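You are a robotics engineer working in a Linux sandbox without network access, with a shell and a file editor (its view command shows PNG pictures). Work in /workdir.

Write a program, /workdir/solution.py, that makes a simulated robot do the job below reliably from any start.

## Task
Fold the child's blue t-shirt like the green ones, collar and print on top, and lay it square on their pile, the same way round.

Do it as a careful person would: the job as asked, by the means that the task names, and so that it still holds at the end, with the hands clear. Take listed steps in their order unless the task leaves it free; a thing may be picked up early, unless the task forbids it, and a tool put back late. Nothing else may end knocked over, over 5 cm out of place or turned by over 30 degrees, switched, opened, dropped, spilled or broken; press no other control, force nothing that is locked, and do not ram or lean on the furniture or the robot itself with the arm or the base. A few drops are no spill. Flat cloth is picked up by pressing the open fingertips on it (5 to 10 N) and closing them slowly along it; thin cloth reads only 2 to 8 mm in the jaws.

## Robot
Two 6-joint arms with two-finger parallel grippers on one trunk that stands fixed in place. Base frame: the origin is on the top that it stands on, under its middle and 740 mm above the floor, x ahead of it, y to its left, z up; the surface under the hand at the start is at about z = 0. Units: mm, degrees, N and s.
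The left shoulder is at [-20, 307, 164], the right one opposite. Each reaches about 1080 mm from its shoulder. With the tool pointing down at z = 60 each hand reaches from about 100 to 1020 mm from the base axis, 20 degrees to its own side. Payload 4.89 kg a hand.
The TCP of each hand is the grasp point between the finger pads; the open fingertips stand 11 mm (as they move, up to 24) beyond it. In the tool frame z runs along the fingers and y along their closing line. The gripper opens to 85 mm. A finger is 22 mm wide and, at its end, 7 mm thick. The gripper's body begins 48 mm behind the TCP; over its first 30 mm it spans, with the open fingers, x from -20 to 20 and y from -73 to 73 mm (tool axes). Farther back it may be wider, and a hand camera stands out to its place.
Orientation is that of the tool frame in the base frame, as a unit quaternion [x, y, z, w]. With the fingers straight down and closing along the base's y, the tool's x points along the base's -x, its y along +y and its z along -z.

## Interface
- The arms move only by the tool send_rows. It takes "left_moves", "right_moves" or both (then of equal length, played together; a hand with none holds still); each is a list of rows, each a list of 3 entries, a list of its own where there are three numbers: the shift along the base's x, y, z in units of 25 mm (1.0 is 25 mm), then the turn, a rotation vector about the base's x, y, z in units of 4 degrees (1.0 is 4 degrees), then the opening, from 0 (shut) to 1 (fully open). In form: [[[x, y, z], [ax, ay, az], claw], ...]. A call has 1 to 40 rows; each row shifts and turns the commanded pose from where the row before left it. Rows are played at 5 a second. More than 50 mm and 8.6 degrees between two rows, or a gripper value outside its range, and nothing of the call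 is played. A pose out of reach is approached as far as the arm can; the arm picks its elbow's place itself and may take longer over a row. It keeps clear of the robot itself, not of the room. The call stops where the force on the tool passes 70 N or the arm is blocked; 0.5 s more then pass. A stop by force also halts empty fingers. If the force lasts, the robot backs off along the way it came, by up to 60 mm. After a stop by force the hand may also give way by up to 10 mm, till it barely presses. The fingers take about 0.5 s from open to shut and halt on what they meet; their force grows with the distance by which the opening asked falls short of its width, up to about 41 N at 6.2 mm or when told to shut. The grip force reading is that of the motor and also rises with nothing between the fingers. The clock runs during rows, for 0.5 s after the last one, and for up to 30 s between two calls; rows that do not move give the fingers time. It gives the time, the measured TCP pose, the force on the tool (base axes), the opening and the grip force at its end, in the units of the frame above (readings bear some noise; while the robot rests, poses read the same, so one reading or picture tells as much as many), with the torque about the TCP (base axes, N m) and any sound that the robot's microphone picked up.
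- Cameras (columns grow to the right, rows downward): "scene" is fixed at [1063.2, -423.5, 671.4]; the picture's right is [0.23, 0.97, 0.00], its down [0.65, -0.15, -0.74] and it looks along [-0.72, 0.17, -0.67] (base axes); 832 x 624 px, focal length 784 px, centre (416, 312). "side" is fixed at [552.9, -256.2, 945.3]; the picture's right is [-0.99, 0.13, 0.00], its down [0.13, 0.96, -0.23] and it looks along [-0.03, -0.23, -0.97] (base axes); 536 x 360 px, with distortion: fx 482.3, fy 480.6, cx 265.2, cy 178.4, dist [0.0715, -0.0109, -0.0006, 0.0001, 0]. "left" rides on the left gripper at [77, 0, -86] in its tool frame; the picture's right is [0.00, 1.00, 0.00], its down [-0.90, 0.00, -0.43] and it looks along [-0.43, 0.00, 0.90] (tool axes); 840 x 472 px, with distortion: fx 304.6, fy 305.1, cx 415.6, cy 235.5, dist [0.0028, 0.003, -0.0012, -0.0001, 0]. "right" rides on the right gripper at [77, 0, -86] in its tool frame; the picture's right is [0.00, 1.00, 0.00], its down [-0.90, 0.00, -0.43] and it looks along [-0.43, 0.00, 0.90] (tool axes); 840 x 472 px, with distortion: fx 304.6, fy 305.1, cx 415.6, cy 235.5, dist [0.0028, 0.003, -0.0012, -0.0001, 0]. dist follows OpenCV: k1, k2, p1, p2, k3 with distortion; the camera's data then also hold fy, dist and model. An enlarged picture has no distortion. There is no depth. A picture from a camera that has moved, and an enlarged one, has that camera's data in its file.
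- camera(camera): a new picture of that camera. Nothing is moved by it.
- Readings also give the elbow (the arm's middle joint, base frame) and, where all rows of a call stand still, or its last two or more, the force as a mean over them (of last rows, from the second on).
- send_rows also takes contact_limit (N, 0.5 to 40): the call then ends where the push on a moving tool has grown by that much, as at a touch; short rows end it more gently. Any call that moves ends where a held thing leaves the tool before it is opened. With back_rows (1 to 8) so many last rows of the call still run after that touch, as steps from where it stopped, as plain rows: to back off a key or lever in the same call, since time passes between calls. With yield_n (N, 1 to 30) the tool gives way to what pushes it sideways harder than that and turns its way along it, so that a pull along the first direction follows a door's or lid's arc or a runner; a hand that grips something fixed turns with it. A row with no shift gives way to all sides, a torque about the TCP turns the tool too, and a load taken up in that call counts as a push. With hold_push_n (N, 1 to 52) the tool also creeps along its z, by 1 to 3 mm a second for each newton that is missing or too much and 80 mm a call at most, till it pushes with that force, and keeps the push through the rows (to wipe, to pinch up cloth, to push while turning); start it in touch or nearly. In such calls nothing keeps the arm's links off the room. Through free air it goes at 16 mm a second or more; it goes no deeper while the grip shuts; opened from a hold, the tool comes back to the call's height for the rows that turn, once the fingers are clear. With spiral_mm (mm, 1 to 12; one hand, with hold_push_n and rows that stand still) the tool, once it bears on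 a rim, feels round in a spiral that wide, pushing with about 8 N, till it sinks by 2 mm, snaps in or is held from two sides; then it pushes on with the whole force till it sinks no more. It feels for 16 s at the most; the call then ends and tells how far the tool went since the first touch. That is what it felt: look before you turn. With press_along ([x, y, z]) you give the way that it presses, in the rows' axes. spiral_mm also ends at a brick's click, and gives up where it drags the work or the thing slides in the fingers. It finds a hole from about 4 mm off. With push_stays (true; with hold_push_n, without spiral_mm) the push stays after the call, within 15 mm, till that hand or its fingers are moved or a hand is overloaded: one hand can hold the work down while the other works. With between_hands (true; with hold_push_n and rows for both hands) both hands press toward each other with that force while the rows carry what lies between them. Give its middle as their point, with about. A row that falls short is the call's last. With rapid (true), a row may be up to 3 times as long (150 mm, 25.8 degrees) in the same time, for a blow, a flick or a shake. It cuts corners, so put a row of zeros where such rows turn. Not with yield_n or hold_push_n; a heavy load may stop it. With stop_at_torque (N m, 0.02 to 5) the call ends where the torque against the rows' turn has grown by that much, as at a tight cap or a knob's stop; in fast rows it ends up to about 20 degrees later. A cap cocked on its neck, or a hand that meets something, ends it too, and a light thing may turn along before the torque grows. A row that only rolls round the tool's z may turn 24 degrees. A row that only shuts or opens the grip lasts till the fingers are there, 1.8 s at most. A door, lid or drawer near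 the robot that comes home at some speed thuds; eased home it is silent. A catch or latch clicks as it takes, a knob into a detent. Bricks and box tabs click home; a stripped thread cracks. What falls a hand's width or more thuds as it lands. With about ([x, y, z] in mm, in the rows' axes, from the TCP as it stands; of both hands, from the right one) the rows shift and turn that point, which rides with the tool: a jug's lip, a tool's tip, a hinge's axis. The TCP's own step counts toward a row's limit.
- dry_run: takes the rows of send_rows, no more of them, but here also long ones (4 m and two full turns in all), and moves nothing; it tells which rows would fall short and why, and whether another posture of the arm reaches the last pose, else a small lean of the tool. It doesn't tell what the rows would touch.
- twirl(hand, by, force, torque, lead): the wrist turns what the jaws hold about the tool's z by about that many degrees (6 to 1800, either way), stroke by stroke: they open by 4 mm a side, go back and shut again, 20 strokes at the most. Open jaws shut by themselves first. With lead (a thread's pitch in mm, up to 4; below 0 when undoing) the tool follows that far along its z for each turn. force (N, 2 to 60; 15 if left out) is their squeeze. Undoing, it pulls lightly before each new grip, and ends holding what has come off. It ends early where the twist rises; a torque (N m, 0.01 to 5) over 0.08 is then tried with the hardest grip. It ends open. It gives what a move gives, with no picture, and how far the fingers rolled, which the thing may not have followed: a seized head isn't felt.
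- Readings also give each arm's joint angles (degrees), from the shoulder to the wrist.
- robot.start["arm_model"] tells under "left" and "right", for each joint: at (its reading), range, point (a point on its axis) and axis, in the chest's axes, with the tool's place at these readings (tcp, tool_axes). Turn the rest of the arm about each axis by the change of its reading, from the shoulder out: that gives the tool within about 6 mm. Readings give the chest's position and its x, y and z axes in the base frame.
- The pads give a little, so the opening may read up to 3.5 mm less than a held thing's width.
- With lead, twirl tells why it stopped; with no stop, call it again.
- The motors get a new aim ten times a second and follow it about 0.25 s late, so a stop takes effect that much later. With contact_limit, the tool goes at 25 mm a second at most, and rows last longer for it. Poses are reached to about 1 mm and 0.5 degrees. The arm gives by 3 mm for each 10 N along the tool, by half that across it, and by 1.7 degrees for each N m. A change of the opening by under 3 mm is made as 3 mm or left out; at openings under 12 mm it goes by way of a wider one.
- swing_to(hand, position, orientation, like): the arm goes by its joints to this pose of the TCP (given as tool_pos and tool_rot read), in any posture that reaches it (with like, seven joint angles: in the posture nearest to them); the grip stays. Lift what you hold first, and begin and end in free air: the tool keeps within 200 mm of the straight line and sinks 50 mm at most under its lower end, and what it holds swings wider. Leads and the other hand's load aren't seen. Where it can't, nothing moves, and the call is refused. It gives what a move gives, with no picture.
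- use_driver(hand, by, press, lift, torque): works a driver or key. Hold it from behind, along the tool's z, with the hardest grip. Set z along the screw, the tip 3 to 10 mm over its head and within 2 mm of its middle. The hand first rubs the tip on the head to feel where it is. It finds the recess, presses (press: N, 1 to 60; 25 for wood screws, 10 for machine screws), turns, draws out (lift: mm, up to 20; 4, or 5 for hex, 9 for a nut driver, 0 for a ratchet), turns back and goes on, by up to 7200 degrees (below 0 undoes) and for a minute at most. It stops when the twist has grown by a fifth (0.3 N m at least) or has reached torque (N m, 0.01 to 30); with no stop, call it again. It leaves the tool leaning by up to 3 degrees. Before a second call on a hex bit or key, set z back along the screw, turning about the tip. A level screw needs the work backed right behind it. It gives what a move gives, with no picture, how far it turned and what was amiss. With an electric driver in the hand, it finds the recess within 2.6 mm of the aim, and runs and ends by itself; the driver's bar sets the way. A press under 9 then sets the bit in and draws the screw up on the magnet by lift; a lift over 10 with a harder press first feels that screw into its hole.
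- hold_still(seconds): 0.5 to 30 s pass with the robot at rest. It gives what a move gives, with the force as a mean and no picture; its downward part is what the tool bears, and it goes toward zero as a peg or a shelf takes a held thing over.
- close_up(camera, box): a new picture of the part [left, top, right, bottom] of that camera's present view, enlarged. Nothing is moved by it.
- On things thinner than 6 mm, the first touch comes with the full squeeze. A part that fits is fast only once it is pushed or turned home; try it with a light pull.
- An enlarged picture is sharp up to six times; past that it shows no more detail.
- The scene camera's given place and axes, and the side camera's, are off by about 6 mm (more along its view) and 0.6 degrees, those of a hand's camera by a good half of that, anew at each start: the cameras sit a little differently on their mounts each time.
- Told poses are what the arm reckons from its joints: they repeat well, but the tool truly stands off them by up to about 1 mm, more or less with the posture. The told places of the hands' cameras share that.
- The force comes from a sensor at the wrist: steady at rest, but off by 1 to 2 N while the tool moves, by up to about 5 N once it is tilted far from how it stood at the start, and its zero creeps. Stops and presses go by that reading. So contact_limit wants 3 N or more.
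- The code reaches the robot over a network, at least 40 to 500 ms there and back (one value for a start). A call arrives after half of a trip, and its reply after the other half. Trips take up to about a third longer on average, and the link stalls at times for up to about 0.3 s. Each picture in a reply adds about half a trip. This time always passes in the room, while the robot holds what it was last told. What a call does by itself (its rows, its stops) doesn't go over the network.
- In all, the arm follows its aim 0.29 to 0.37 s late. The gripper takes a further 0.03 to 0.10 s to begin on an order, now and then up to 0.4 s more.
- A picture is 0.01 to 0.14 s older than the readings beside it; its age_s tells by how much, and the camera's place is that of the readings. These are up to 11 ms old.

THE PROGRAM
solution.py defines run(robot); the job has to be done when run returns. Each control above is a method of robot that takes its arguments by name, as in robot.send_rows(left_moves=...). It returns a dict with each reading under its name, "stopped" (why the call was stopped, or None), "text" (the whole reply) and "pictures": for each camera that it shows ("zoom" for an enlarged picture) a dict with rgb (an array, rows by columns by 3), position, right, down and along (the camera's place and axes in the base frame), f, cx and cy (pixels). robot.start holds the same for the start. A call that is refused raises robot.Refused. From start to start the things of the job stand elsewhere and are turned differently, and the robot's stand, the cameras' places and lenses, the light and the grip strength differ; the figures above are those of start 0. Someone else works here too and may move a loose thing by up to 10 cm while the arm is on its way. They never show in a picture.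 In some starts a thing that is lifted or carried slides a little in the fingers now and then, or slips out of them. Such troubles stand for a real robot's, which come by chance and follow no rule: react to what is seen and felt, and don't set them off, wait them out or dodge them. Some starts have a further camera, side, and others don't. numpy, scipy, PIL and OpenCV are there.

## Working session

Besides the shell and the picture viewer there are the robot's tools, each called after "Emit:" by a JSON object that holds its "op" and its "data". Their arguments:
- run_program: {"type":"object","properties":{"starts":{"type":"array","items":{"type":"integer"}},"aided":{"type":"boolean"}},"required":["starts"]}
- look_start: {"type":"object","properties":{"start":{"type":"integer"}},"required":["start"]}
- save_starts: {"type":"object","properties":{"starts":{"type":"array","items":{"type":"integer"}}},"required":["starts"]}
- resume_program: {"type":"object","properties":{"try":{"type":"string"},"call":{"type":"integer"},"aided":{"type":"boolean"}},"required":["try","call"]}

Start 0 reads:
time: 0.0
left_tool_pos: [473.3, -37.5, 288.3]
left_tool_rot: [0.0, 1.0, 0.0, 0.0]
left_ft_force: [0.0, 0.0, 0.0]
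left_ft_torque: [0.0, 0.0, 0.0]
left_width: 85.2
left_gripper_force: 0.0
left_joint angles: [35.4, 15.3, 0.0, 81.1, 96.4, 90.0, 35.4]
left_elbow: [148.2, 349.1, 573.9]
right_tool_pos: [345.8, -494.5, 359.2]
right_tool_rot: [-0.001, 1.0, 0.0, 0.001]
right_ft_force: [0.0, 0.0, 0.0]
right_ft_torque: [0.0, 0.0, 0.0]
right_width: 85.2
right_gripper_force: 0.1
right_joint angles: [-41.7, -31.5, 0.0, 110.5, 79.1, 90.0, -41.7]
right_elbow: [-101.0, -267.2, 526.1]
chest position: [-0.1, 0.2, 164.0]
chest axes: [[1.0, 0.0002, 0.0], [-0.0002, 1.0, 0.0], [0.0, 0.0, 1.0]]
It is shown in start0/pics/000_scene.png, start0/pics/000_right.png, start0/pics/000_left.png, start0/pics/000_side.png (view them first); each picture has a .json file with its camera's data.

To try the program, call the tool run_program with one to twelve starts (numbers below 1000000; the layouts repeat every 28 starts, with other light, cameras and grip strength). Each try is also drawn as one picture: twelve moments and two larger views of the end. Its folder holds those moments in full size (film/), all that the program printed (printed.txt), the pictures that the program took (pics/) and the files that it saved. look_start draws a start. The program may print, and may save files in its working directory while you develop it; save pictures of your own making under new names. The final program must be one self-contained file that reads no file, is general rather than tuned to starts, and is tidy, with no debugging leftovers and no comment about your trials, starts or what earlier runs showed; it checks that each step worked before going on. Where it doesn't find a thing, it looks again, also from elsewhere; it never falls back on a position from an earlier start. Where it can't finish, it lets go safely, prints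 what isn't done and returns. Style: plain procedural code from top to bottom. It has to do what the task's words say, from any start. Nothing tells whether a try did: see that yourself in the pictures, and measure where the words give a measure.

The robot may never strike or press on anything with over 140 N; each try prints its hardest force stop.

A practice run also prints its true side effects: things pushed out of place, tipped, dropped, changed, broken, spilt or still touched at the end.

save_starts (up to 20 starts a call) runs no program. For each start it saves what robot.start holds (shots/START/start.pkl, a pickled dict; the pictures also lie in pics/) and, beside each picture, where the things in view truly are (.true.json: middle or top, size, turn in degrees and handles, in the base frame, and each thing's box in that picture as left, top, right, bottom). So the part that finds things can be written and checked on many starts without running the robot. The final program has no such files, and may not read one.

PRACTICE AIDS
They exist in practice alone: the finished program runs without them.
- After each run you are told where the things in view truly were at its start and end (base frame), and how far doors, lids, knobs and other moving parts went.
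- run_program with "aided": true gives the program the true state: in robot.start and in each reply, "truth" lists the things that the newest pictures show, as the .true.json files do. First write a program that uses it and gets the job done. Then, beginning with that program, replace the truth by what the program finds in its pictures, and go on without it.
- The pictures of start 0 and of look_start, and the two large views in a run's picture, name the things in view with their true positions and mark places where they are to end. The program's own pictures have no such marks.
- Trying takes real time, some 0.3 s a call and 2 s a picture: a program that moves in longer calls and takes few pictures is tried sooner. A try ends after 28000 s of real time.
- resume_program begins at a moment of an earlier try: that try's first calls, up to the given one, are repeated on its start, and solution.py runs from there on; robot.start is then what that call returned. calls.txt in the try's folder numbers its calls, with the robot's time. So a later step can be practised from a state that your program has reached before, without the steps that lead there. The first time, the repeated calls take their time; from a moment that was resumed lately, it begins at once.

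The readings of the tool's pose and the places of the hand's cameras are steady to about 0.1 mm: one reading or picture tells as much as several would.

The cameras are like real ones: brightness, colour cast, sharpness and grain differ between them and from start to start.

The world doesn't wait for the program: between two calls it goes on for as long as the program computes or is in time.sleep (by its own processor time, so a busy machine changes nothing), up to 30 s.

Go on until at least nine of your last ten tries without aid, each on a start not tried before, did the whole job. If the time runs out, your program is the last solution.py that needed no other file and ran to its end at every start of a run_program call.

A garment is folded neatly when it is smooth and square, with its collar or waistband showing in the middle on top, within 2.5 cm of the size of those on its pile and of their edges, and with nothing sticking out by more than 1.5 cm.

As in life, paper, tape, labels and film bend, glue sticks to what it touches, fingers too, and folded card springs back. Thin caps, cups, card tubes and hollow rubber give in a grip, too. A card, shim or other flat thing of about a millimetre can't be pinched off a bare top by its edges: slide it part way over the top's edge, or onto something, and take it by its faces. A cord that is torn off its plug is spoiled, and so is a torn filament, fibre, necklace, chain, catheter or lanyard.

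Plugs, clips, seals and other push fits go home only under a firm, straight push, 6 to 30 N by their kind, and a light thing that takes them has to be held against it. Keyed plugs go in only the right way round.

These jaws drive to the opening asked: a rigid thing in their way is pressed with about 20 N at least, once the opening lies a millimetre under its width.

```bash
cd /workdir; ls -laR . | head -50; cat start0/pics/*.json; nproc; free -g; python3 -V; pip list 2>/dev/null
```

```text
.:
total 16
drwxr-xr-x  4 agent agent 4096 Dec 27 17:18 .
drwxr-xr-x 22 root  root  4096 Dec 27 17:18 ..
drwxr-xr-x  2 agent agent 4096 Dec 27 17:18 pics
drwxr-xr-x  3 agent agent 4096 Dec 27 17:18 start0

./pics:
total 8
drwxr-xr-x 2 agent agent 4096 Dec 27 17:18 .
drwxr-xr-x 4 agent agent 4096 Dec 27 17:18 ..

./start0:
total 12
drwxr-xr-x 3 agent agent 4096 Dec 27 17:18 .
drwxr-xr-x 4 agent agent 4096 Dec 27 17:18 ..
drwxr-xr-x 2 agent agent 4096 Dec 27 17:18 pics

./start0/pics:
total 1760
drwxr-xr-x 2 agent agent   4096 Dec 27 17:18 .
drwxr-xr-x 3 agent agent   4096 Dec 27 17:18 ..
-rw-r--r-- 1 agent agent    268 Jan  1  1970 000_left.json
-rw-r--r-- 1 agent agent 445966 Jan  1  1970 000_left.png
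-rw-r--r-- 1 agent agent    267 Jan  1  1970 000_right.json
-rw-r--r-- 1 agent agent 479388 Jan  1  1970 000_right.png
-rw-r--r-- 1 agent agent    195 Jan  1  1970 000_scene.json
-rw-r--r-- 1 agent agent 614987 Jan  1  1970 000_scene.png
-rw-r--r-- 1 agent agent    272 Jan  1  1970 000_side.json
-rw-r--r-- 1 agent agent 227794 Jan  1  1970 000_side.png
{"position": [396.9, -38.4, 374.8], "right": [-0.0001, 1.0, 0.001], "down": [0.9025, -0.0004, 0.4306], "along": [0.4306, 0.001, -0.9025], "f": 304.6, "cx": 415.6, "cy": 235.5, "fy": 305.1, "dist": [0.0028, 0.003, -0.0012, -0.0001, 0], "model": "radial", "age_s": 0.03}{"position": [269.0, -495.3, 444.4], "right": [-0.0014, 1.0, 0.0005], "down": [0.9019, 0.001, 0.432], "along": [0.432, 0.001, -0.9019], "f": 304.6, "cx": 415.6, "cy": 235.5, "fy": 305.1, "dist": [0.0028, 0.003, -0.0012, -0.0001, 0], "model": "radial", "age_s": 0.038}{"position": [1063.2, -423.5, 671.4], "right": [0.2296, 0.9733, 0.0], "down": [0.6537, -0.1542, -0.7408], "along": [-0.721, 0.1701, -0.6717], "f": 784.3, "cx": 416.0, "cy": 312.0, "age_s": 0.088}{"position": [552.9, -256.2, 945.3], "right": [-0.9915, 0.1302, 0.0], "down": [0.1267, 0.9644, -0.232], "along": [-0.0302, -0.23, -0.9727], "f": 482.3, "cx": 265.2, "cy": 178.4, "fy": 480.6, "dist": [0.0715, -0.0109, -0.0006, 0.0001, 0], "model": "radial", "age_s": 0.045}2
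               total        used        free      shared  buff/cache   available
Mem:               3           0           3           0           0           3
Swap:              0           0           0
Python 3.13.15
```

View /workdir/start0/pics/000_scene.png

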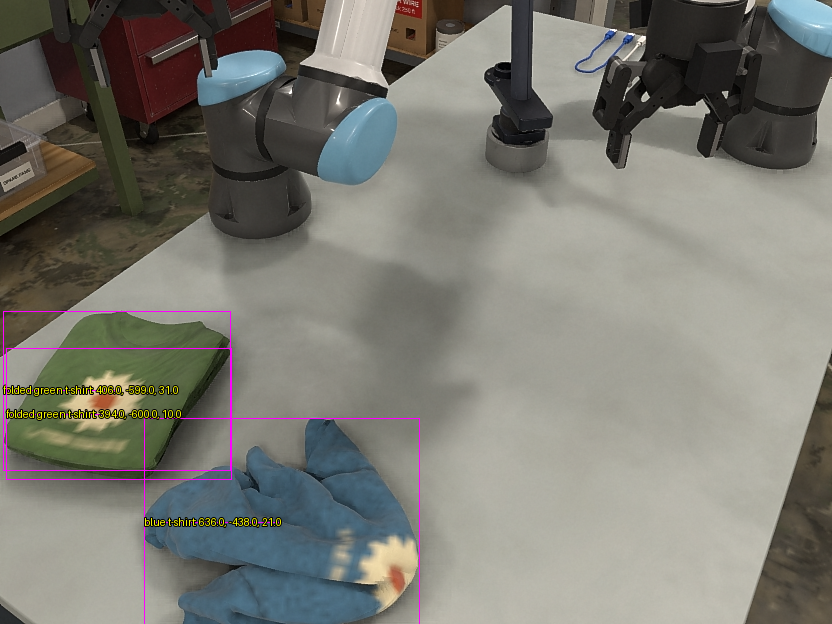

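View /workdir/start0/pics/000_right.png

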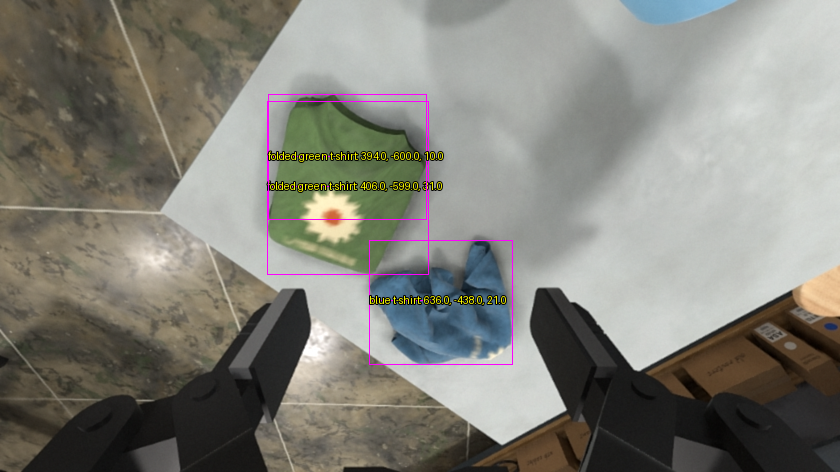

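View /workdir/start0/pics/000_left.png

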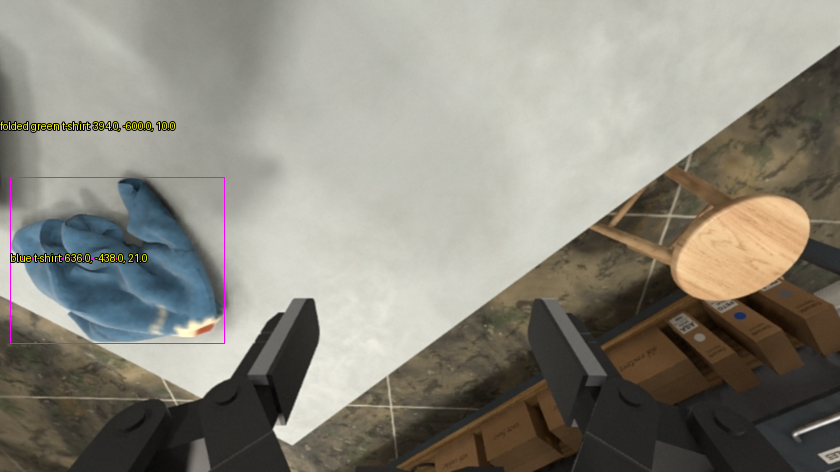

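View /workdir/start0/pics/000_side.png

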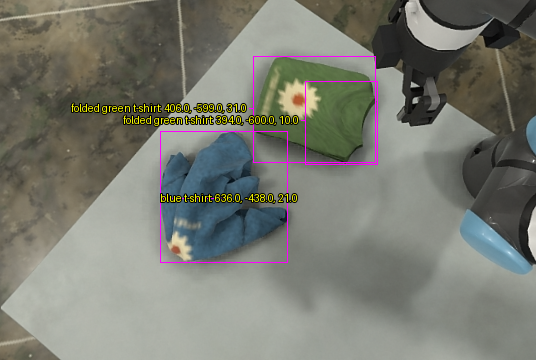

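Emit:
{"op": "save_starts", "data": {"starts": [0,1,2,3,4,5,6,7,8,9,10,11,12,13,14,15,16,17,18,19]}}

```text
shots/0: start.pkl, pics/000_scene.true.json, pics/000_right.true.json, pics/000_left.true.json, pics/000_side.true.json
shots/1: start.pkl, pics/000_scene.true.json, pics/000_right.true.json, pics/000_left.true.json, pics/000_side.true.json
shots/2: start.pkl, pics/000_scene.true.json, pics/000_right.true.json, pics/000_left.true.json, pics/000_side.true.json
shots/3: start.pkl, pics/000_scene.true.json, pics/000_right.true.json, pics/000_left.true.json, pics/000_side.true.json
shots/4: start.pkl, pics/000_scene.true.json, pics/000_right.true.json, pics/000_left.true.json, pics/000_side.true.json
shots/5: start.pkl, pics/000_scene.true.json, pics/000_right.true.json, pics/000_left.true.json, pics/000_side.true.json
shots/6: start.pkl, pics/000_scene.true.json, pics/000_right.true.json, pics/000_left.true.json, pics/000_side.true.json
shots/7: start.pkl, pics/000_scene.true.json, pics/000_right.true.json, pics/000_left.true.json, pics/000_side.true.json
shots/8: start.pkl, pics/000_scene.true.json, pics/000_right.true.json, pics/000_left.true.json, pics/000_side.true.json
shots/9: start.pkl, pics/000_scene.true.json, pics/000_right.true.json, pics/000_left.true.json, pics/000_side.true.json
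shots/10: start.pkl, pics/000_scene.true.json, pics/000_right.true.json, pics/000_left.true.json, pics/000_side.true.json
shots/11: start.pkl, pics/000_scene.true.json, pics/000_right.true.json, pics/000_left.true.json, pics/000_side.true.json
shots/12: start.pkl, pics/000_scene.true.json, pics/000_right.true.json, pics/000_left.true.json, pics/000_side.true.json
shots/13: start.pkl, pics/000_scene.true.json, pics/000_right.true.json, pics/000_left.true.json, pics/000_side.true.json
shots/14: start.pkl, pics/000_scene.true.json, pics/000_right.true.json, pics/000_left.true.json, pics/000_side.true.json
shots/15: start.pkl, pics/000_scene.true.json, pics/000_right.true.json, pics/000_left.true.json, pics/000_side.true.json
shots/16: start.pkl, pics/000_scene.true.json, pics/000_right.true.json, pics/000_left.true.json, pics/000_side.true.json
shots/17: start.pkl, pics/000_scene.true.json, pics/000_right.true.json, pics/000_left.true.json, pics/000_side.true.json
shots/18: start.pkl, pics/000_scene.true.json, pics/000_right.true.json, pics/000_left.true.json, pics/000_side.true.json
shots/19: start.pkl, pics/000_scene.true.json, pics/000_right.true.json, pics/000_left.true.json, pics/000_side.true.json
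```

Emit:
{"op": "save_starts", "data": {"starts": [20,21,22,23,24,25,26,27]}}

```text
shots/20: start.pkl, pics/000_scene.true.json, pics/000_right.true.json, pics/000_left.true.json, pics/000_side.true.json
shots/21: start.pkl, pics/000_scene.true.json, pics/000_right.true.json, pics/000_left.true.json, pics/000_side.true.json
shots/22: start.pkl, pics/000_scene.true.json, pics/000_right.true.json, pics/000_left.true.json, pics/000_side.true.json
shots/23: start.pkl, pics/000_scene.true.json, pics/000_right.true.json, pics/000_left.true.json, pics/000_side.true.json
shots/24: start.pkl, pics/000_scene.true.json, pics/000_right.true.json, pics/000_left.true.json, pics/000_side.true.json
shots/25: start.pkl, pics/000_scene.true.json, pics/000_right.true.json, pics/000_left.true.json, pics/000_side.true.json
shots/26: start.pkl, pics/000_scene.true.json, pics/000_right.true.json, pics/000_left.true.json, pics/000_side.true.json
shots/27: start.pkl, pics/000_scene.true.json, pics/000_right.true.json, pics/000_left.true.json, pics/000_side.true.json
```

```bash
cd /workdir; ls shots/0 shots/0/pics; cat shots/0/pics/000_scene.true.json; echo; cat shots/1/pics/000_right.true.json; echo; python3 -c "
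import pickle
s=pickle.load(open('shots/0/start.pkl','rb'))
for k,v in s.items():
    if k!='pictures': print(k,':',v)
for k,v in s['pictures'].items(): print(k,{a:(b.shape if hasattr(b,'shape') and a=='rgb' else b) for a,b in v.items()})
"; python3 -c "
import numpy,scipy,cv2,PIL;print(numpy.__version__,scipy.__version__,cv2.__version__,PIL.__version__)"; python3 -c "help('modules')" 2>/dev/null | tail -80; which gcc g++ cc clang
```

```text
shots/0:
pics
start.pkl

shots/0/pics:
000_left.json
000_left.png
000_left.true.json
000_right.json
000_right.png
000_right.true.json
000_scene.json
000_scene.png
000_scene.true.json
000_side.json
000_side.png
000_side.true.json
{"time_s": 0.0, "things": [{"name": "blue t-shirt", "centre": [636.0, -438.0, 21.0], "corners": [[705.0, -544.0, 3.0], [696.0, -329.0, 19.0], [492.0, -381.0, 3.0], [576.0, -576.0, 5.0]], "top_z": 67.0, "own_corners": [[596.0, -450.0, 3.0], [595.0, -474.0, 2.0], [690.0, -519.0, 1.0], [502.0, -408.0, 2.0]], "lies_open": 0.28, "neck": [614.0, -395.0, 1.0], "box": [144, 418, 419, 624]}, {"name": "folded green t-shirt", "centre": [406.0, -599.0, 31.0], "size": [189.0, 229.0, 21.0], "yaw": 66.0, "tilt": 0, "foot_top_z": [21.0, 42.0], "box": [3, 311, 230, 470]}, {"name": "folded green t-shirt", "centre": [394.0, -600.0, 10.0], "size": [189.0, 229.0, 21.0], "yaw": 64.0, "tilt": 0, "foot_top_z": [-2.0, 22.0], "box": [6, 348, 231, 479]}]}
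{"time_s": 0.0, "things": [{"name": "blue t-shirt", "centre": [541.0, -264.0, 21.0], "corners": [[612.0, -368.0, 3.0], [598.0, -153.0, 19.0], [395.0, -209.0, 3.0], [484.0, -403.0, 5.0]], "top_z": 67.0, "own_corners": [[501.0, -276.0, 3.0], [501.0, -301.0, 2.0], [597.0, -342.0, 1.0], [406.0, -237.0, 2.0]], "lies_open": 0.29, "neck": [517.0, -220.0, 1.0], "box": [588, 11, 844, 256]}, {"name": "folded green t-shirt", "centre": [302.0, -490.0, 31.0], "size": [189.0, 229.0, 21.0], "yaw": 20.0, "tilt": 0, "foot_top_z": [21.0, 42.0], "box": [433, -4, 571, 40]}, {"name": "folded green t-shirt", "centre": [293.0, -487.0, 10.0], "size": [189.0, 229.0, 21.0], "yaw": 17.0, "tilt": 0, "foot_top_z": [-2.0, 22.0]}]}
stopped : None
text : time: 0.0
left_tool_pos: [473.3, -37.5, 288.3]
left_tool_rot: [0.0, 1.0, 0.0, 0.0]
left_ft_force: [0.0, 0.0, 0.0]
left_ft_torque: [0.0, 0.0, 0.0]
left_width: 85.2
left_gripper_force: 0.0
left_joint angles: [35.4, 15.3, 0.0, 81.1, 96.4, 90.0, 35.4]
left_elbow: [148.2, 349.1, 573.9]
right_tool_pos: [345.8, -494.5, 359.2]
right_tool_rot: [-0.001, 1.0, 0.0, 0.001]
right_ft_force: [0.0, 0.0, 0.0]
right_ft_torque: [0.0, 0.0, 0.0]
right_width: 85.2
right_gripper_force: 0.1
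right_joint angles: [-41.7, -31.5, 0.0, 110.5, 79.1, 90.0, -41.7]
right_elbow: [-101.0, -267.2, 526.1]
chest position: [-0.1, 0.2, 164.0]
chest axes: [[1.0, 0.0002, 0.0], [-0.0002, 1.0, 0.0], [0.0, 0.0, 1.0]]
time : 0.0
left_tool_pos : [473.3, -37.5, 288.3]
left_tool_rot : [0.0, 1.0, 0.0, 0.0]
left_ft_force : [0.0, 0.0, 0.0]
left_ft_torque : [0.0, 0.0, 0.0]
left_width : 85.2
left_gripper_force : 0.0
left_joint angles : [35.4, 15.3, 0.0, 81.1, 96.4, 90.0, 35.4]
left_elbow : [148.2, 349.1, 573.9]
right_tool_pos : [345.8, -494.5, 359.2]
right_tool_rot : [-0.001, 1.0, 0.0, 0.001]
right_ft_force : [0.0, 0.0, 0.0]
right_ft_torque : [0.0, 0.0, 0.0]
right_width : 85.2
right_gripper_force : 0.1
right_joint angles : [-41.7, -31.5, 0.0, 110.5, 79.1, 90.0, -41.7]
right_elbow : [-101.0, -267.2, 526.1]
chest position : [-0.1, 0.2, 164.0]
chest axes : [[1.0, 0.0002, 0.0], [-0.0002, 1.0, 0.0], [0.0, 0.0, 1.0]]
arm_model : {'left': {'at': [35.37, 15.33, 0.0, 81.08, 96.42, 89.99, 35.39], 'range': [[-170.0, 170.0], [-95.0, 112.0], [0.0, 0.0], [2.0, 164.0], [-66.0, 273.0], [-170.0, 170.0], [-175.0, 175.0]], 'point': [[60.0, 420.0, 0.0], [-19.9, 307.5, 0.0], [-19.9, 307.5, 0.0], [147.6, 349.2, 409.9], [465.3, 123.8, 366.1], [391.7, 20.2, 366.1], [473.3, -37.7, 266.2]], 'axis': [[0.0, 0.0, -1.0], [0.5788, 0.8155, 0.0], [0.0, 0.0, 0.0], [0.5788, 0.8155, 0.0], [-0.5788, -0.8155, 0.0], [0.8155, -0.5788, 0.0001], [-0.0001, 0.0002, 1.0]], 'slides': [False, False, False, False, False, False, False], 'tcp': [473.3, -37.7, 124.1], 'tool_axes': [[-1.0, -0.0003, -0.0001], [-0.0003, 1.0, -0.0002], [0.0001, -0.0002, -1.0]]}, 'right': {'at': [-41.66, -31.52, 0.0, 110.53, 79.12, 89.97, -41.74], 'range': [[-170.0, 170.0], [-95.0, 112.0], [0.0, 0.0], [2.0, 164.0], [-66.0, 273.0], [-170.0, 170.0], [-175.0, 175.0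]], 'point': [[60.0, -420.0, 0.0], [151.7, -316.9, 0.0], [151.7, -316.9, 0.0], [-101.4, -267.1, 362.3], [186.2, -522.9, 437.0], [270.6, -428.0, 437.0], [345.4, -494.5, 337.2]], 'axis': [[0.0, 0.0, 1.0], [0.6647, 0.7471, 0.0], [0.0, 0.0, 0.0], [0.6647, 0.7471, 0.0], [-0.6647, -0.7471, 0.0], [-0.7471, 0.6647, -0.0018], [0.0017, -0.0009, -1.0]], 'slides': [False, False, False, False, False, False, False], 'tcp': [345.7, -494.7, 195.2], 'tool_axes': [[-1.0, -0.0015, -0.0017], [-0.0015, 1.0, -0.0009], [0.0017, -0.0009, -1.0]]}}
scene {'position': array([1063.2, -423.5,  671.4]), 'right': array([0.2296, 0.9733, 0.    ]), 'down': array([ 0.6537, -0.1542, -0.7408]), 'along': array([-0.721 ,  0.1701, -0.6717]), 'f': 784.3, 'cx': 416.0, 'cy': 312.0, 'age_s': 0.088, 'rgb': (624, 832, 3)}
right {'position': array([ 269. , -495.3,  444.4]), 'right': array([-1.4e-03,  1.0e+00,  5.0e-04]), 'down': array([0.9019, 0.001 , 0.432 ]), 'along': array([ 0.432 ,  0.001 , -0.9019]), 'f': 304.6, 'cx': 415.6, 'cy': 235.5, 'fy': 305.1, 'dist': array([ 0.0028,  0.003 , -0.0012, -0.0001,  0.    ]), 'model': 'radial', 'age_s': 0.038, 'rgb': (472, 840, 3)}
left {'position': array([396.9, -38.4, 374.8]), 'right': array([-1.e-04,  1.e+00,  1.e-03]), 'down': array([ 9.025e-01, -4.000e-04,  4.306e-01]), 'along': array([ 0.4306,  0.001 , -0.9025]), 'f': 304.6, 'cx': 415.6, 'cy': 235.5, 'fy': 305.1, 'dist': array([ 0.0028,  0.003 , -0.0012, -0.0001,  0.    ]), 'model': 'radial', 'age_s': 0.03, 'rgb': (472, 840, 3)}
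side {'position': array([ 552.9, -256.2,  945.3]), 'right': array([-0.9915,  0.1302,  0.    ]), 'down': array([ 0.1267,  0.9644, -0.232 ]), 'along': array([-0.0302, -0.23  , -0.9727]), 'f': 482.3, 'cx': 265.2, 'cy': 178.4, 'fy': 480.6, 'dist': array([ 0.0715, -0.0109, -0.0006,  0.0001,  0.    ]), 'model': 'radial', 'age_s': 0.045, 'rgb': (360, 536, 3)}
2.3.5 1.16.1 4.12.0 12.3.0
__future__          _string             fileinput           resource
__hello__           _strptime           fnmatch             rlcompleter
__phello__          _struct             fractions           robot_link
_abc                _suggestions        fsspec              runpy
_aix_support        _symtable           ftplib              sched
_android_support    _sysconfig          functools           scipy
_apple_support      _sysconfigdata__linux_x86_64-linux-gnu gc                  secrets
_ast                _testbuffer         genericpath         select
_asyncio            _testcapi           getopt              selectors
_bisect             _testclinic         getpass             shelve
_blake2             _testclinic_limited gettext             shlex
_bz2                _testexternalinspection glfw                shutil
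_codecs             _testimportmultiple glob                signal
_codecs_cn          _testinternalcapi   graphlib            site
_codecs_hk          _testlimitedcapi    grp                 smtplib
_codecs_iso2022     _testmultiphase     gzip                socket
_codecs_jp          _testsinglephase    hashlib             socketserver
_codecs_kr          _thread             heapq               sqlite3
_codecs_tw          _threading_local    hmac                sre_compile
_collections        _tokenize           html                sre_constants
_collections_abc    _tracemalloc        http                sre_parse
_colorize           _typing             idlelib             ssl
_compat_pickle      _uuid               imaplib             stat
_compression        _warnings           importlib           statistics
_contextvars        _weakref            importlib_resources string
_csv                _weakrefset         inspect             stringprep
_ctypes             _xxtestfuzz         io                  struct
_ctypes_test        _zoneinfo           ipaddress           subprocess
_curses             abc                 itertools           symtable
_curses_panel       absl                json                sys
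_datetime           antigravity         keyword             sysconfig
_dbm                argparse            linecache           syslog
_decimal            array               locale              tabnanny
_elementtree        ast                 logging             tarfile
_functools          asyncio             lzma                tempfile
_gdbm               atexit              mailbox             termios
_hashlib            base64              marshal             test
_heapq              bdb                 math                textwrap
_imp                binascii            mimetypes           this
_interpchannels     bisect              mmap                threading
_interpqueues       builtins            modulefinder        time
_interpreters       bz2                 mujoco              timeit
_io                 cProfile            multiprocessing     tkinter
_ios_support        calendar            netrc               token
_json               cmath               ntpath              tokenize
_locale             cmd                 nturl2path          tomllib
_lsprof             code                numbers             trace
_lzma               codecs              numpy               traceback
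_markupbase         codeop              opcode              tracemalloc
_md5                collections         operator            tty
_multibytecodec     colorsys            optparse            turtle
_multiprocessing    compileall          os                  turtledemo
_opcode             concurrent          pathlib             types
_opcode_metadata    configparser        pdb                 typing
_operator           contextlib          pickle              typing_extensions
_osx_support        contextvars         pickletools         unicodedata
_pickle             copy                pkgutil             unittest
_posixshmem         copyreg             platform            urllib
_posixsubprocess    csv                 plistlib            uuid
_py_abc             ctypes              poplib              venv
_pydatetime         curses              posix               warnings
_pydecimal          cv2                 posixpath           wave
_pyio               dataclasses         pprint              weakref
_pylong             datetime            profile             webbrowser
_pyrepl             dbm                 pstats              wsgiref
_queue              decimal             pty                 xml
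_random             difflib             pwd                 xmlrpc
_sha1               dis                 py_compile          xxlimited
_sha2               doctest             pyclbr              xxlimited_35
_sha3               email               pydoc               xxsubtype
_signal             encodings           pydoc_data          zipapp
_sitebuiltins       ensurepip           pyexpat             zipfile
_socket             enum                queue               zipimport
_sqlite3            errno               quopri              zipp
_sre                etils               random              zlib
_ssl                faulthandler        re                  zoneinfo

Enter any module name to get more help.  Or, type "modules spam" to search
for modules whose name or summary contain the string "spam".
which: no gcc in (/usr/local/sbin:/usr/local/bin:/usr/sbin:/usr/bin:/sbin:/bin)
which: no g++ in (/usr/local/sbin:/usr/local/bin:/usr/sbin:/usr/bin:/sbin:/bin)
which: no cc in (/usr/local/sbin:/usr/local/bin:/usr/sbin:/usr/bin:/sbin:/bin)
which: no clang in (/usr/local/sbin:/usr/local/bin:/usr/sbin:/usr/bin:/sbin:/bin)
```

```bash
cd /workdir; mkdir -p dev tmp; cat > dev/survey.py <<'E'
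import pickle,json,numpy as np,cv2,glob
for n in range(28):
    s=pickle.load(open(f'shots/{n}/start.pkl','rb'))
    th={}
    for f in glob.glob(f'shots/{n}/pics/*.true.json'):
        for t in json.load(open(f))['things']:
            th[(t['name'],tuple(t['centre']))]=t
    print(n,'L',s['left_tool_pos'],'R',s['right_tool_pos'],'scene',s['pictures']['scene']['position'],'side',s['pictures'].get('side',{}).get('position'), s['chest position'],s['arm_model']['left']['point'][0])
    for t in th.values():
        print('    ',{k:v for k,v in t.items() if k not in('box','corners','tilt')})
for cam,sz in (('scene',(416,312)),('side',(402,270)),('left',(420,236)),('right',(420,236))):
    ims=[]
    for n in range(28):
        s=pickle.load(open(f'shots/{n}/start.pkl','rb'))
        im=cv2.resize(s['pictures'][cam]['rgb'][:,:,::-1],sz,interpolation=cv2.INTER_AREA).copy()
        cv2.putText(im,str(n),(5,25),0,0.9,(0,255,255),2)
        ims.append(im)
    for k in range(2):
        sub=ims[k*16:k*16+16]
        while len(sub)%4: sub.append(np.zeros_like(sub[0]))
        cv2.imwrite(f'tmp/{cam}_{k}.jpg',np.vstack([np.hstack(sub[i:i+4]) for i in range(0,len(sub),4)]))
E
python3 dev/survey.py
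```

```text
0 L [473.3, -37.5, 288.3] R [345.8, -494.5, 359.2] scene [1063.2 -423.5  671.4] side [ 552.9 -256.2  945.3] [-0.1, 0.2, 164.0] [60.0, 420.0, 0.0]
     {'name': 'blue t-shirt', 'centre': [636.0, -438.0, 21.0], 'top_z': 67.0, 'own_corners': [[596.0, -450.0, 3.0], [595.0, -474.0, 2.0], [690.0, -519.0, 1.0], [502.0, -408.0, 2.0]], 'lies_open': 0.28, 'neck': [614.0, -395.0, 1.0]}
     {'name': 'folded green t-shirt', 'centre': [406.0, -599.0, 31.0], 'size': [189.0, 229.0, 21.0], 'yaw': 66.0, 'foot_top_z': [21.0, 42.0]}
     {'name': 'folded green t-shirt', 'centre': [394.0, -600.0, 10.0], 'size': [189.0, 229.0, 21.0], 'yaw': 64.0, 'foot_top_z': [-2.0, 22.0]}
1 L [474.6, 2.8, 263.8] R [532.8, -594.7, 268.6] scene [751.9 155.2 745.3] side [ 260.2 -243.5  906.3] [0.0, 0.1, 164.0] [60.0, 420.0, 0.0]
     {'name': 'blue t-shirt', 'centre': [541.0, -264.0, 21.0], 'top_z': 67.0, 'own_corners': [[501.0, -276.0, 3.0], [501.0, -301.0, 2.0], [597.0, -342.0, 1.0], [406.0, -237.0, 2.0]], 'lies_open': 0.29, 'neck': [517.0, -220.0, 1.0]}
     {'name': 'folded green t-shirt', 'centre': [302.0, -490.0, 31.0], 'size': [189.0, 229.0, 21.0], 'yaw': 20.0, 'foot_top_z': [21.0, 42.0]}
     {'name': 'folded green t-shirt', 'centre': [293.0, -487.0, 10.0], 'size': [189.0, 229.0, 21.0], 'yaw': 17.0, 'foot_top_z': [-2.0, 22.0]}
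2 L [642.4, 77.5, 254.4] R [537.8, -316.5, 291.5] scene [1043.3 -223.   712.9] side [344.8   7.  997.7] [0.0, 0.0, 164.0] [60.0, 420.0, 0.0]
     {'name': 'blue t-shirt', 'centre': [356.0, 7.0, 21.0], 'top_z': 67.0, 'own_corners': [[320.0, -14.0, 3.0], [325.0, -37.0, 2.0], [428.0, -57.0, 1.0], [219.0, 4.0, 2.0]], 'lies_open': 0.28, 'neck': [324.0, 44.0, 1.0]}
3 L [552.0, -100.7, 269.4] R [440.1, -553.6, 344.6] scene [913.5 -78.3 729.5] side [ 292.9 -307.6  889.7] [0.0, -0.1, 164.0] [60.0, 420.0, 0.0]
     {'name': 'blue t-shirt', 'centre': [595.0, -360.0, 21.0], 'top_z': 67.0, 'own_corners': [[565.0, -389.0, 3.0], [575.0, -411.0, 2.0], [680.0, -408.0, 1.0], [462.0, -394.0, 2.0]], 'lies_open': 0.28, 'neck': [555.0, -332.0, 1.0]}
     {'name': 'folded green t-shirt', 'centre': [364.0, -450.0, 31.0], 'size': [189.0, 229.0, 21.0], 'yaw': 55.0, 'foot_top_z': [21.0, 42.0]}
     {'name': 'folded green t-shirt', 'centre': [348.0, -450.0, 10.0], 'size': [189.0, 229.0, 21.0], 'yaw': 53.0, 'foot_top_z': [-2.0, 22.0]}
4 L [383.9, -60.7, 324.0] R [460.2, -522.8, 314.9] scene [649.  163.6 723.2] side [ 452.4 -383.   913.8] [0.1, 0.0, 164.0] [60.0, 420.0, 0.0]
     {'name': 'blue t-shirt', 'centre': [651.0, -292.0, 21.0], 'top_z': 67.0, 'own_corners': [[611.0, -303.0, 3.0], [609.0, -327.0, 2.0], [703.0, -374.0, 1.0], [518.0, -258.0, 2.0]], 'lies_open': 0.29, 'neck': [630.0, -248.0, 1.0]}
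     {'name': 'folded green t-shirt', 'centre': [341.0, -521.0, 31.0], 'size': [189.0, 229.0, 21.0], 'yaw': 33.0, 'foot_top_z': [21.0, 42.0]}
     {'name': 'folded green t-shirt', 'centre': [335.0, -513.0, 10.0], 'size': [189.0, 229.0, 21.0], 'yaw': 30.0, 'foot_top_z': [-2.0, 22.0]}
5 L [405.2, 566.7, 283.7] R [473.2, 41.8, 284.6] scene [866.5 273.1 812.1] side [137.6  70.  945.6] [0.1, -0.0, 164.0] [60.0, 420.0, 0.0]
     {'name': 'blue t-shirt', 'centre': [307.0, 239.0, 21.0], 'top_z': 67.0, 'own_corners': [[319.0, 199.0, 3.0], [344.0, 199.0, 2.0], [386.0, 295.0, 1.0], [279.0, 104.0, 2.0]], 'lies_open': 0.28, 'neck': [264.0, 215.0, 1.0]}
     {'name': 'folded green t-shirt', 'centre': [454.0, 57.0, 31.0], 'size': [189.0, 229.0, 21.0], 'yaw': 138.0, 'foot_top_z': [21.0, 42.0]}
     {'name': 'folded green t-shirt', 'centre': [450.0, 46.0, 10.0], 'size': [189.0, 229.0, 21.0], 'yaw': 135.0, 'foot_top_z': [-2.0, 22.0]}
6 L [433.3, 489.3, 356.9] R [474.2, 6.9, 251.0] scene [839.3 627.4 670. ] side [ 480.4  139.6 1003.4] [0.1, 0.0, 164.0] [60.0, 420.0, 0.0]
     {'name': 'blue t-shirt', 'centre': [199.0, 193.0, 21.0], 'top_z': 67.0, 'own_corners': [[209.0, 153.0, 3.0], [234.0, 151.0, 2.0], [281.0, 244.0, 1.0], [164.0, 60.0, 2.0]], 'lies_open': 0.28, 'neck': [155.0, 172.0, 1.0]}
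     {'name': 'folded green t-shirt', 'centre': [410.0, -18.0, 31.0], 'size': [189.0, 229.0, 21.0], 'yaw': 127.0, 'foot_top_z': [21.0, 42.0]}
     {'name': 'folded green t-shirt', 'centre': [401.0, -23.0, 10.0], 'size': [189.0, 229.0, 21.0], 'yaw': 124.0, 'foot_top_z': [-2.0, 22.0]}
7 L [474.2, -21.0, 272.8] R [401.6, -581.8, 285.5] scene [ 980.7 -594.9  711.6] side [ 648.5 -531.6 1283.1] [0.1, -0.1, 163.9] [60.0, 420.0, 0.0]
     {'name': 'blue t-shirt', 'centre': [674.0, -366.0, 21.0], 'top_z': 67.0, 'own_corners': [[648.0, -399.0, 3.0], [661.0, -419.0, 2.0], [764.0, -400.0, 1.0], [547.0, -420.0, 2.0]], 'lies_open': 0.29, 'neck': [630.0, -344.0, 1.0]}
     {'name': 'folded green t-shirt', 'centre': [434.0, -579.0, 31.0], 'size': [189.0, 229.0, 21.0], 'yaw': 69.0, 'foot_top_z': [21.0, 42.0]}
     {'name': 'folded green t-shirt', 'centre': [424.0, -578.0, 10.0], 'size': [189.0, 229.0, 21.0], 'yaw': 66.0, 'foot_top_z': [-2.0, 22.0]}
8 L [383.2, -62.2, 305.5] R [534.6, -573.6, 251.4] scene [ 873.5 -787.3  559.1] side [ 634.7 -206.2  895.6] [0.1, -0.2, 164.1] [60.0, 420.0, 0.0]
     {'name': 'blue t-shirt', 'centre': [600.0, -225.0, 21.0], 'top_z': 67.0, 'own_corners': [[566.0, -249.0, 3.0], [572.0, -272.0, 2.0], [677.0, -283.0, 1.0], [463.0, -239.0, 2.0]], 'lies_open': 0.28, 'neck': [564.0, -191.0, 1.0]}
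     {'name': 'folded green t-shirt', 'centre': [312.0, -482.0, 31.0], 'size': [189.0, 229.0, 21.0], 'yaw': 43.0, 'foot_top_z': [21.0, 42.0]}
     {'name': 'folded green t-shirt', 'centre': [304.0, -476.0, 10.0], 'size': [189.0, 229.0, 21.0], 'yaw': 40.0, 'foot_top_z': [-2.0, 22.0]}
9 L [452.7, 641.6, 342.9] R [471.9, 56.2, 253.2] scene [773.4 869.6 654.3] side [ 129.4  150.7 1001. ] [-0.0, -0.0, 164.0] [60.0, 420.0, 0.0]
     {'name': 'blue t-shirt', 'centre': [281.0, 208.0, 21.0], 'top_z': 67.0, 'own_corners': [[310.0, 177.0, 3.0], [332.0, 187.0, 2.0], [330.0, 291.0, 1.0], [314.0, 74.0, 2.0]], 'lies_open': 0.28, 'neck': [252.0, 168.0, 1.0]}
     {'name': 'folded green t-shirt', 'centre': [466.0, -1.0, 31.0], 'size': [189.0, 229.0, 21.0], 'yaw': 113.0, 'foot_top_z': [21.0, 42.0]}
     {'name': 'folded green t-shirt', 'centre': [463.0, -10.0, 10.0], 'size': [189.0, 229.0, 21.0], 'yaw': 110.0, 'foot_top_z': [-2.0, 22.0]}
10 L [472.8, -40.4, 260.3] R [495.9, -556.2, 296.9] scene [794.2 242.4 558.8] side [ 769.8 -343.4  856.5] [-0.2, 0.1, 163.9] [60.0, 420.0, 0.0]
     {'name': 'blue t-shirt', 'centre': [567.0, -314.0, 21.0], 'top_z': 67.0, 'own_corners': [[540.0, -346.0, 3.0], [552.0, -367.0, 2.0], [656.0, -351.0, 1.0], [438.0, -363.0, 2.0]], 'lies_open': 0.28, 'neck': [524.0, -290.0, 1.0]}
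     {'name': 'folded green t-shirt', 'centre': [317.0, -549.0, 31.0], 'size': [189.0, 229.0, 21.0], 'yaw': 47.0, 'foot_top_z': [21.0, 42.0]}
     {'name': 'folded green t-shirt', 'centre': [306.0, -545.0, 10.0], 'size': [189.0, 229.0, 21.0], 'yaw': 45.0, 'foot_top_z': [-2.0, 22.0]}
11 L [385.5, -48.5, 316.4] R [395.8, -608.1, 329.8] scene [ 955.4 -667.1  563.1] side [ 493.3 -344.9  942.5] [0.2, -0.0, 164.1] [60.0, 420.0, 0.0]
     {'name': 'blue t-shirt', 'centre': [550.0, -327.0, 21.0], 'top_z': 67.0, 'own_corners': [[514.0, -346.0, 3.0], [518.0, -370.0, 2.0], [620.0, -393.0, 1.0], [413.0, -326.0, 2.0]], 'lies_open': 0.28, 'neck': [519.0, -289.0, 1.0]}
     {'name': 'folded green t-shirt', 'centre': [316.0, -507.0, 31.0], 'size': [189.0, 229.0, 21.0], 'yaw': 64.0, 'foot_top_z': [21.0, 42.0]}
     {'name': 'folded green t-shirt', 'centre': [303.0, -508.0, 10.0], 'size': [189.0, 229.0, 21.0], 'yaw': 62.0, 'foot_top_z': [-2.0, 22.0]}
12 L [466.2, 557.8, 263.4] R [475.4, 1.0, 294.0] scene [918.1 176.6 809.6] side [139.2 151.5 951.5] [-0.1, -0.1, 164.0] [60.0, 420.0, 0.0]
     {'name': 'blue t-shirt', 'centre': [270.0, 259.0, 21.0], 'top_z': 67.0, 'own_corners': [[275.0, 218.0, 3.0], [299.0, 213.0, 2.0], [358.0, 300.0, 1.0], [219.0, 131.0, 2.0]], 'lies_open': 0.28, 'neck': [223.0, 244.0, 1.0]}
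     {'name': 'folded green t-shirt', 'centre': [406.0, 36.0, 31.0], 'size': [189.0, 229.0, 21.0], 'yaw': 119.0, 'foot_top_z': [21.0, 42.0]}
     {'name': 'folded green t-shirt', 'centre': [400.0, 29.0, 10.0], 'size': [189.0, 229.0, 21.0], 'yaw': 116.0, 'foot_top_z': [-2.0, 22.0]}
13 L [466.8, -84.9, 359.6] R [531.0, -601.7, 288.0] scene [ 778.8 -805.9  718.3] side [ 273.8 -303.8  912. ] [0.2, 0.1, 164.0] [60.0, 420.0, 0.0]
     {'name': 'blue t-shirt', 'centre': [562.0, -375.0, 21.0], 'top_z': 67.0, 'own_corners': [[526.0, -397.0, 3.0], [532.0, -420.0, 2.0], [635.0, -438.0, 1.0], [425.0, -381.0, 2.0]], 'lies_open': 0.29, 'neck': [529.0, -339.0, 1.0]}
     {'name': 'folded green t-shirt', 'centre': [351.0, -552.0, 31.0], 'size': [189.0, 229.0, 21.0], 'yaw': 47.0, 'foot_top_z': [21.0, 42.0]}
     {'name': 'folded green t-shirt', 'centre': [340.0, -548.0, 10.0], 'size': [189.0, 229.0, 21.0], 'yaw': 45.0, 'foot_top_z': [-2.0, 22.0]}
14 L [469.3, -70.2, 270.0] R [465.8, -501.4, 276.4] scene [ 982.7 -253.5  735.2] side [ 602.7 -549.8 1240.5] [-0.1, -0.1, 164.0] [60.0, 420.0, 0.0]
     {'name': 'blue t-shirt', 'centre': [698.0, -389.0, 21.0], 'top_z': 67.0, 'own_corners': [[671.0, -421.0, 3.0], [684.0, -442.0, 2.0], [788.0, -425.0, 1.0], [570.0, -439.0, 2.0]], 'lies_open': 0.28, 'neck': [655.0, -365.0, 1.0]}
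     {'name': 'folded green t-shirt', 'centre': [415.0, -653.0, 31.0], 'size': [189.0, 229.0, 21.0], 'yaw': 48.0, 'foot_top_z': [21.0, 42.0]}
     {'name': 'folded green t-shirt', 'centre': [403.0, -649.0, 10.0], 'size': [189.0, 229.0, 21.0], 'yaw': 46.0, 'foot_top_z': [-2.0, 22.0]}
15 L [436.1, 451.0, 355.0] R [382.9, 66.1, 293.2] scene [1255.5 -120.5  783.8] side [150.4 189.7 974.7] [-0.1, 0.0, 163.8] [60.0, 420.0, 0.0]
     {'name': 'blue t-shirt', 'centre': [218.0, 187.0, 21.0], 'top_z': 67.0, 'own_corners': [[237.0, 150.0, 3.0], [261.0, 153.0, 2.0], [287.0, 254.0, 1.0], [212.0, 49.0, 2.0]], 'lies_open': 0.29, 'neck': [179.0, 157.0, 1.0]}
     {'name': 'folded green t-shirt', 'centre': [366.0, -17.0, 31.0], 'size': [189.0, 229.0, 21.0], 'yaw': 162.0, 'foot_top_z': [21.0, 42.0]}
     {'name': 'folded green t-shirt', 'centre': [365.0, -25.0, 10.0], 'size': [189.0, 229.0, 21.0], 'yaw': 159.0, 'foot_top_z': [-2.0, 22.0]}
16 L [483.3, 564.8, 278.0] R [387.7, 27.1, 335.9] scene [808.8 305.  784.5] side [266.5  -5.6 918.7] [0.1, -0.0, 164.0] [60.0, 420.0, 0.0]
     {'name': 'blue t-shirt', 'centre': [264.0, 314.0, 21.0], 'top_z': 67.0, 'own_corners': [[306.0, 313.0, 3.0], [314.0, 336.0, 2.0], [237.0, 406.0, 1.0], [383.0, 244.0, 2.0]], 'lies_open': 0.28, 'neck': [273.0, 265.0, 1.0]}
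     {'name': 'folded green t-shirt', 'centre': [517.0, 275.0, 31.0], 'size': [189.0, 229.0, 21.0], 'yaw': 166.0, 'foot_top_z': [21.0, 42.0]}
     {'name': 'folded green t-shirt', 'centre': [517.0, 265.0, 10.0], 'size': [189.0, 229.0, 21.0], 'yaw': 164.0, 'foot_top_z': [-2.0, 22.0]}
17 L [474.5, -24.6, 287.6] R [498.4, -582.6, 298.9] scene [ 915.3 -326.5  800.6] side [ 332.2 -339.2 1276. ] [0.0, -0.1, 164.1] [60.0, 420.0, 0.0]
     {'name': 'blue t-shirt', 'centre': [595.0, -317.0, 21.0], 'top_z': 67.0, 'own_corners': [[553.0, -320.0, 3.0], [547.0, -344.0, 2.0], [631.0, -407.0, 1.0], [470.0, -260.0, 2.0]], 'lies_open': 0.29, 'neck': [582.0, -270.0, 1.0]}
     {'name': 'folded green t-shirt', 'centre': [403.0, -508.0, 31.0], 'size': [189.0, 229.0, 21.0], 'yaw': 59.0, 'foot_top_z': [21.0, 42.0]}
     {'name': 'folded green t-shirt', 'centre': [387.0, -510.0, 10.0], 'size': [189.0, 229.0, 21.0], 'yaw': 57.0, 'foot_top_z': [-2.0, 22.0]}
18 L [392.5, 510.3, 318.5] R [473.3, 38.5, 309.4] scene [774.5 628.6 696.9] side [184.  -45.4 919.1] [0.1, 0.1, 164.4] [60.0, 420.0, 0.0]
     {'name': 'blue t-shirt', 'centre': [253.0, 250.0, 21.0], 'top_z': 67.0, 'own_corners': [[282.0, 220.0, 3.0], [304.0, 230.0, 2.0], [300.0, 335.0, 1.0], [287.0, 117.0, 2.0]], 'lies_open': 0.29, 'neck': [224.0, 210.0, 1.0]}
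     {'name': 'folded green t-shirt', 'centre': [510.0, 3.0, 31.0], 'size': [189.0, 229.0, 21.0], 'yaw': 147.0, 'foot_top_z': [21.0, 42.0]}
     {'name': 'folded green t-shirt', 'centre': [512.0, -13.0, 10.0], 'size': [189.0, 229.0, 21.0], 'yaw': 145.0, 'foot_top_z': [-2.0, 22.0]}
19 L [388.0, -22.0, 340.8] R [407.0, -443.1, 349.0] scene [951.3 -90.1 607.1] side [ 197.8 -198.6  871.2] [-0.1, 0.0, 163.9] [60.0, 420.0, 0.0]
     {'name': 'blue t-shirt', 'centre': [523.0, -207.0, 21.0], 'top_z': 67.0, 'own_corners': [[494.0, -237.0, 3.0], [505.0, -258.0, 2.0], [610.0, -250.0, 1.0], [391.0, -246.0, 2.0]], 'lies_open': 0.28, 'neck': [482.0, -180.0, 1.0]}
     {'name': 'folded green t-shirt', 'centre': [300.0, -518.0, 31.0], 'size': [189.0, 229.0, 21.0], 'yaw': 47.0, 'foot_top_z': [21.0, 42.0]}
     {'name': 'folded green t-shirt', 'centre': [290.0, -514.0, 10.0], 'size': [189.0, 229.0, 21.0], 'yaw': 44.0, 'foot_top_z': [-2.0, 22.0]}
20 L [364.4, 522.6, 283.2] R [469.1, 72.5, 262.3] scene [750.7 727.2 582.4] side [480.1 318.1 941.3] [0.0, -0.1, 163.8] [60.0, 420.0, 0.0]
     {'name': 'blue t-shirt', 'centre': [258.0, 261.0, 21.0], 'top_z': 67.0, 'own_corners': [[279.0, 225.0, 3.0], [303.0, 230.0, 2.0], [322.0, 333.0, 1.0], [262.0, 123.0, 2.0]], 'lies_open': 0.28, 'neck': [221.0, 228.0, 1.0]}
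     {'name': 'folded green t-shirt', 'centre': [471.0, -18.0, 31.0], 'size': [189.0, 229.0, 21.0], 'yaw': 140.0, 'foot_top_z': [21.0, 42.0]}
     {'name': 'folded green t-shirt', 'centre': [468.0, -32.0, 10.0], 'size': [189.0, 229.0, 21.0], 'yaw': 137.0, 'foot_top_z': [-2.0, 22.0]}
21 L [465.1, 546.4, 308.0] R [552.7, 94.0, 257.9] scene [980.5 415.2 716.9] side [201.   59.3 990.3] [0.0, 0.2, 164.0] [60.0, 420.0, 0.0]
     {'name': 'blue t-shirt', 'centre': [231.0, 211.0, 21.0], 'top_z': 67.0, 'own_corners': [[260.0, 181.0, 3.0], [282.0, 191.0, 2.0], [278.0, 296.0, 1.0], [266.0, 78.0, 2.0]], 'lies_open': 0.28, 'neck': [203.0, 171.0, 1.0]}
     {'name': 'folded green t-shirt', 'centre': [405.0, 30.0, 31.0], 'size': [189.0, 229.0, 21.0], 'yaw': 127.0, 'foot_top_z': [21.0, 42.0]}
     {'name': 'folded green t-shirt', 'centre': [395.0, 26.0, 10.0], 'size': [189.0, 229.0, 21.0], 'yaw': 125.0, 'foot_top_z': [-2.0, 22.0]}
22 L [443.9, 463.2, 323.5] R [387.8, 12.4, 338.5] scene [321.9 811.1 623.9] side [198.9 224.7 932.6] [-0.0, -0.0, 164.0] [60.0, 420.0, 0.0]
     {'name': 'blue t-shirt', 'centre': [287.0, 251.0, 21.0], 'top_z': 67.0, 'own_corners': [[316.0, 222.0, 3.0], [338.0, 233.0, 2.0], [331.0, 337.0, 1.0], [325.0, 119.0, 2.0]], 'lies_open': 0.28, 'neck': [259.0, 210.0, 1.0]}
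     {'name': 'folded green t-shirt', 'centre': [512.0, -29.0, 31.0], 'size': [189.0, 229.0, 21.0], 'yaw': 135.0, 'foot_top_z': [21.0, 42.0]}
     {'name': 'folded green t-shirt', 'centre': [507.0, -39.0, 10.0], 'size': [189.0, 229.0, 21.0], 'yaw': 133.0, 'foot_top_z': [-2.0, 22.0]}
23 L [364.8, 511.2, 345.7] R [467.3, 84.0, 335.7] scene [ 985.   361.3 1119.8] side [ 67.6  48.1 971.8] [0.1, -0.1, 164.0] [60.0, 420.0, 0.0]
     {'name': 'blue t-shirt', 'centre': [203.0, 181.0, 21.0], 'top_z': 67.0, 'own_corners': [[226.0, 146.0, 3.0], [250.0, 153.0, 2.0], [262.0, 257.0, 1.0], [216.0, 44.0, 2.0]], 'lies_open': 0.28, 'neck': [169.0, 145.0, 1.0]}
     {'name': 'folded green t-shirt', 'centre': [451.0, -49.0, 31.0], 'size': [189.0, 229.0, 21.0], 'yaw': 143.0, 'foot_top_z': [21.0, 42.0]}
     {'name': 'folded green t-shirt', 'centre': [450.0, -64.0, 10.0], 'size': [189.0, 229.0, 21.0], 'yaw': 140.0, 'foot_top_z': [-2.0, 22.0]}
24 L [466.3, -91.5, 301.1] R [444.3, -659.5, 267.2] scene [-105.8 -695.3  571.2] side [ 334.9 -332.   931.4] [-0.0, -0.1, 164.0] [60.0, 420.0, 0.0]
     {'name': 'blue t-shirt', 'centre': [632.0, -283.0, 21.0], 'top_z': 67.0, 'own_corners': [[598.0, -307.0, 3.0], [604.0, -331.0, 2.0], [709.0, -342.0, 1.0], [495.0, -298.0, 2.0]], 'lies_open': 0.28, 'neck': [596.0, -249.0, 1.0]}
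     {'name': 'folded green t-shirt', 'centre': [326.0, -479.0, 31.0], 'size': [189.0, 229.0, 21.0], 'yaw': 70.0, 'foot_top_z': [21.0, 42.0]}
     {'name': 'folded green t-shirt', 'centre': [317.0, -478.0, 10.0], 'size': [189.0, 229.0, 21.0], 'yaw': 68.0, 'foot_top_z': [-2.0, 22.0]}
25 L [481.9, 589.6, 257.7] R [466.0, 92.5, 341.3] scene [829.8 716.8 679. ] side [ 256.3  245.8 1034.4] [0.2, -0.0, 164.1] [60.0, 420.0, 0.0]
     {'name': 'blue t-shirt', 'centre': [172.0, 190.0, 21.0], 'top_z': 67.0, 'own_corners': [[180.0, 149.0, 3.0], [205.0, 146.0, 2.0], [256.0, 238.0, 1.0], [132.0, 58.0, 2.0]], 'lies_open': 0.29, 'neck': [127.0, 170.0, 1.0]}
     {'name': 'folded green t-shirt', 'centre': [453.0, -33.0, 31.0], 'size': [189.0, 229.0, 21.0], 'yaw': 134.0, 'foot_top_z': [21.0, 42.0]}
     {'name': 'folded green t-shirt', 'centre': [448.0, -42.0, 10.0], 'size': [189.0, 229.0, 21.0], 'yaw': 131.0, 'foot_top_z': [-2.0, 22.0]}
26 L [553.7, -91.3, 254.7] R [400.6, -564.3, 335.5] scene [ -62.1 -665.2  610.1] side [ 717.6 -190.9  887.6] [0.2, 0.0, 164.0] [60.0, 420.0, 0.0]
     {'name': 'blue t-shirt', 'centre': [590.0, -221.0, 21.0], 'top_z': 67.0, 'own_corners': [[550.0, -232.0, 3.0], [548.0, -256.0, 2.0], [643.0, -301.0, 1.0], [456.0, -189.0, 2.0]], 'lies_open': 0.28, 'neck': [567.0, -177.0, 1.0]}
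     {'name': 'folded green t-shirt', 'centre': [347.0, -446.0, 31.0], 'size': [189.0, 229.0, 21.0], 'yaw': 55.0, 'foot_top_z': [21.0, 42.0]}
     {'name': 'folded green t-shirt', 'centre': [331.0, -447.0, 10.0], 'size': [189.0, 229.0, 21.0], 'yaw': 52.0, 'foot_top_z': [-2.0, 22.0]}
27 L [460.6, 531.8, 326.6] R [560.6, 7.6, 308.7] scene [848.3 530.4 803.8] side [ 264.7  116.5 1001.5] [0.2, -0.0, 164.1] [60.0, 420.0, 0.0]
     {'name': 'blue t-shirt', 'centre': [304.0, 279.0, 21.0], 'top_z': 67.0, 'own_corners': [[324.0, 242.0, 3.0], [348.0, 246.0, 2.0], [371.0, 349.0, 1.0], [303.0, 141.0, 2.0]], 'lies_open': 0.29, 'neck': [266.0, 247.0, 1.0]}
     {'name': 'folded green t-shirt', 'centre': [432.0, -10.0, 31.0], 'size': [189.0, 229.0, 21.0], 'yaw': 122.0, 'foot_top_z': [21.0, 42.0]}
     {'name': 'folded green t-shirt', 'centre': [425.0, -16.0, 10.0], 'size': [189.0, 229.0, 21.0], 'yaw': 119.0, 'foot_top_z': [-2.0, 22.0]}
```

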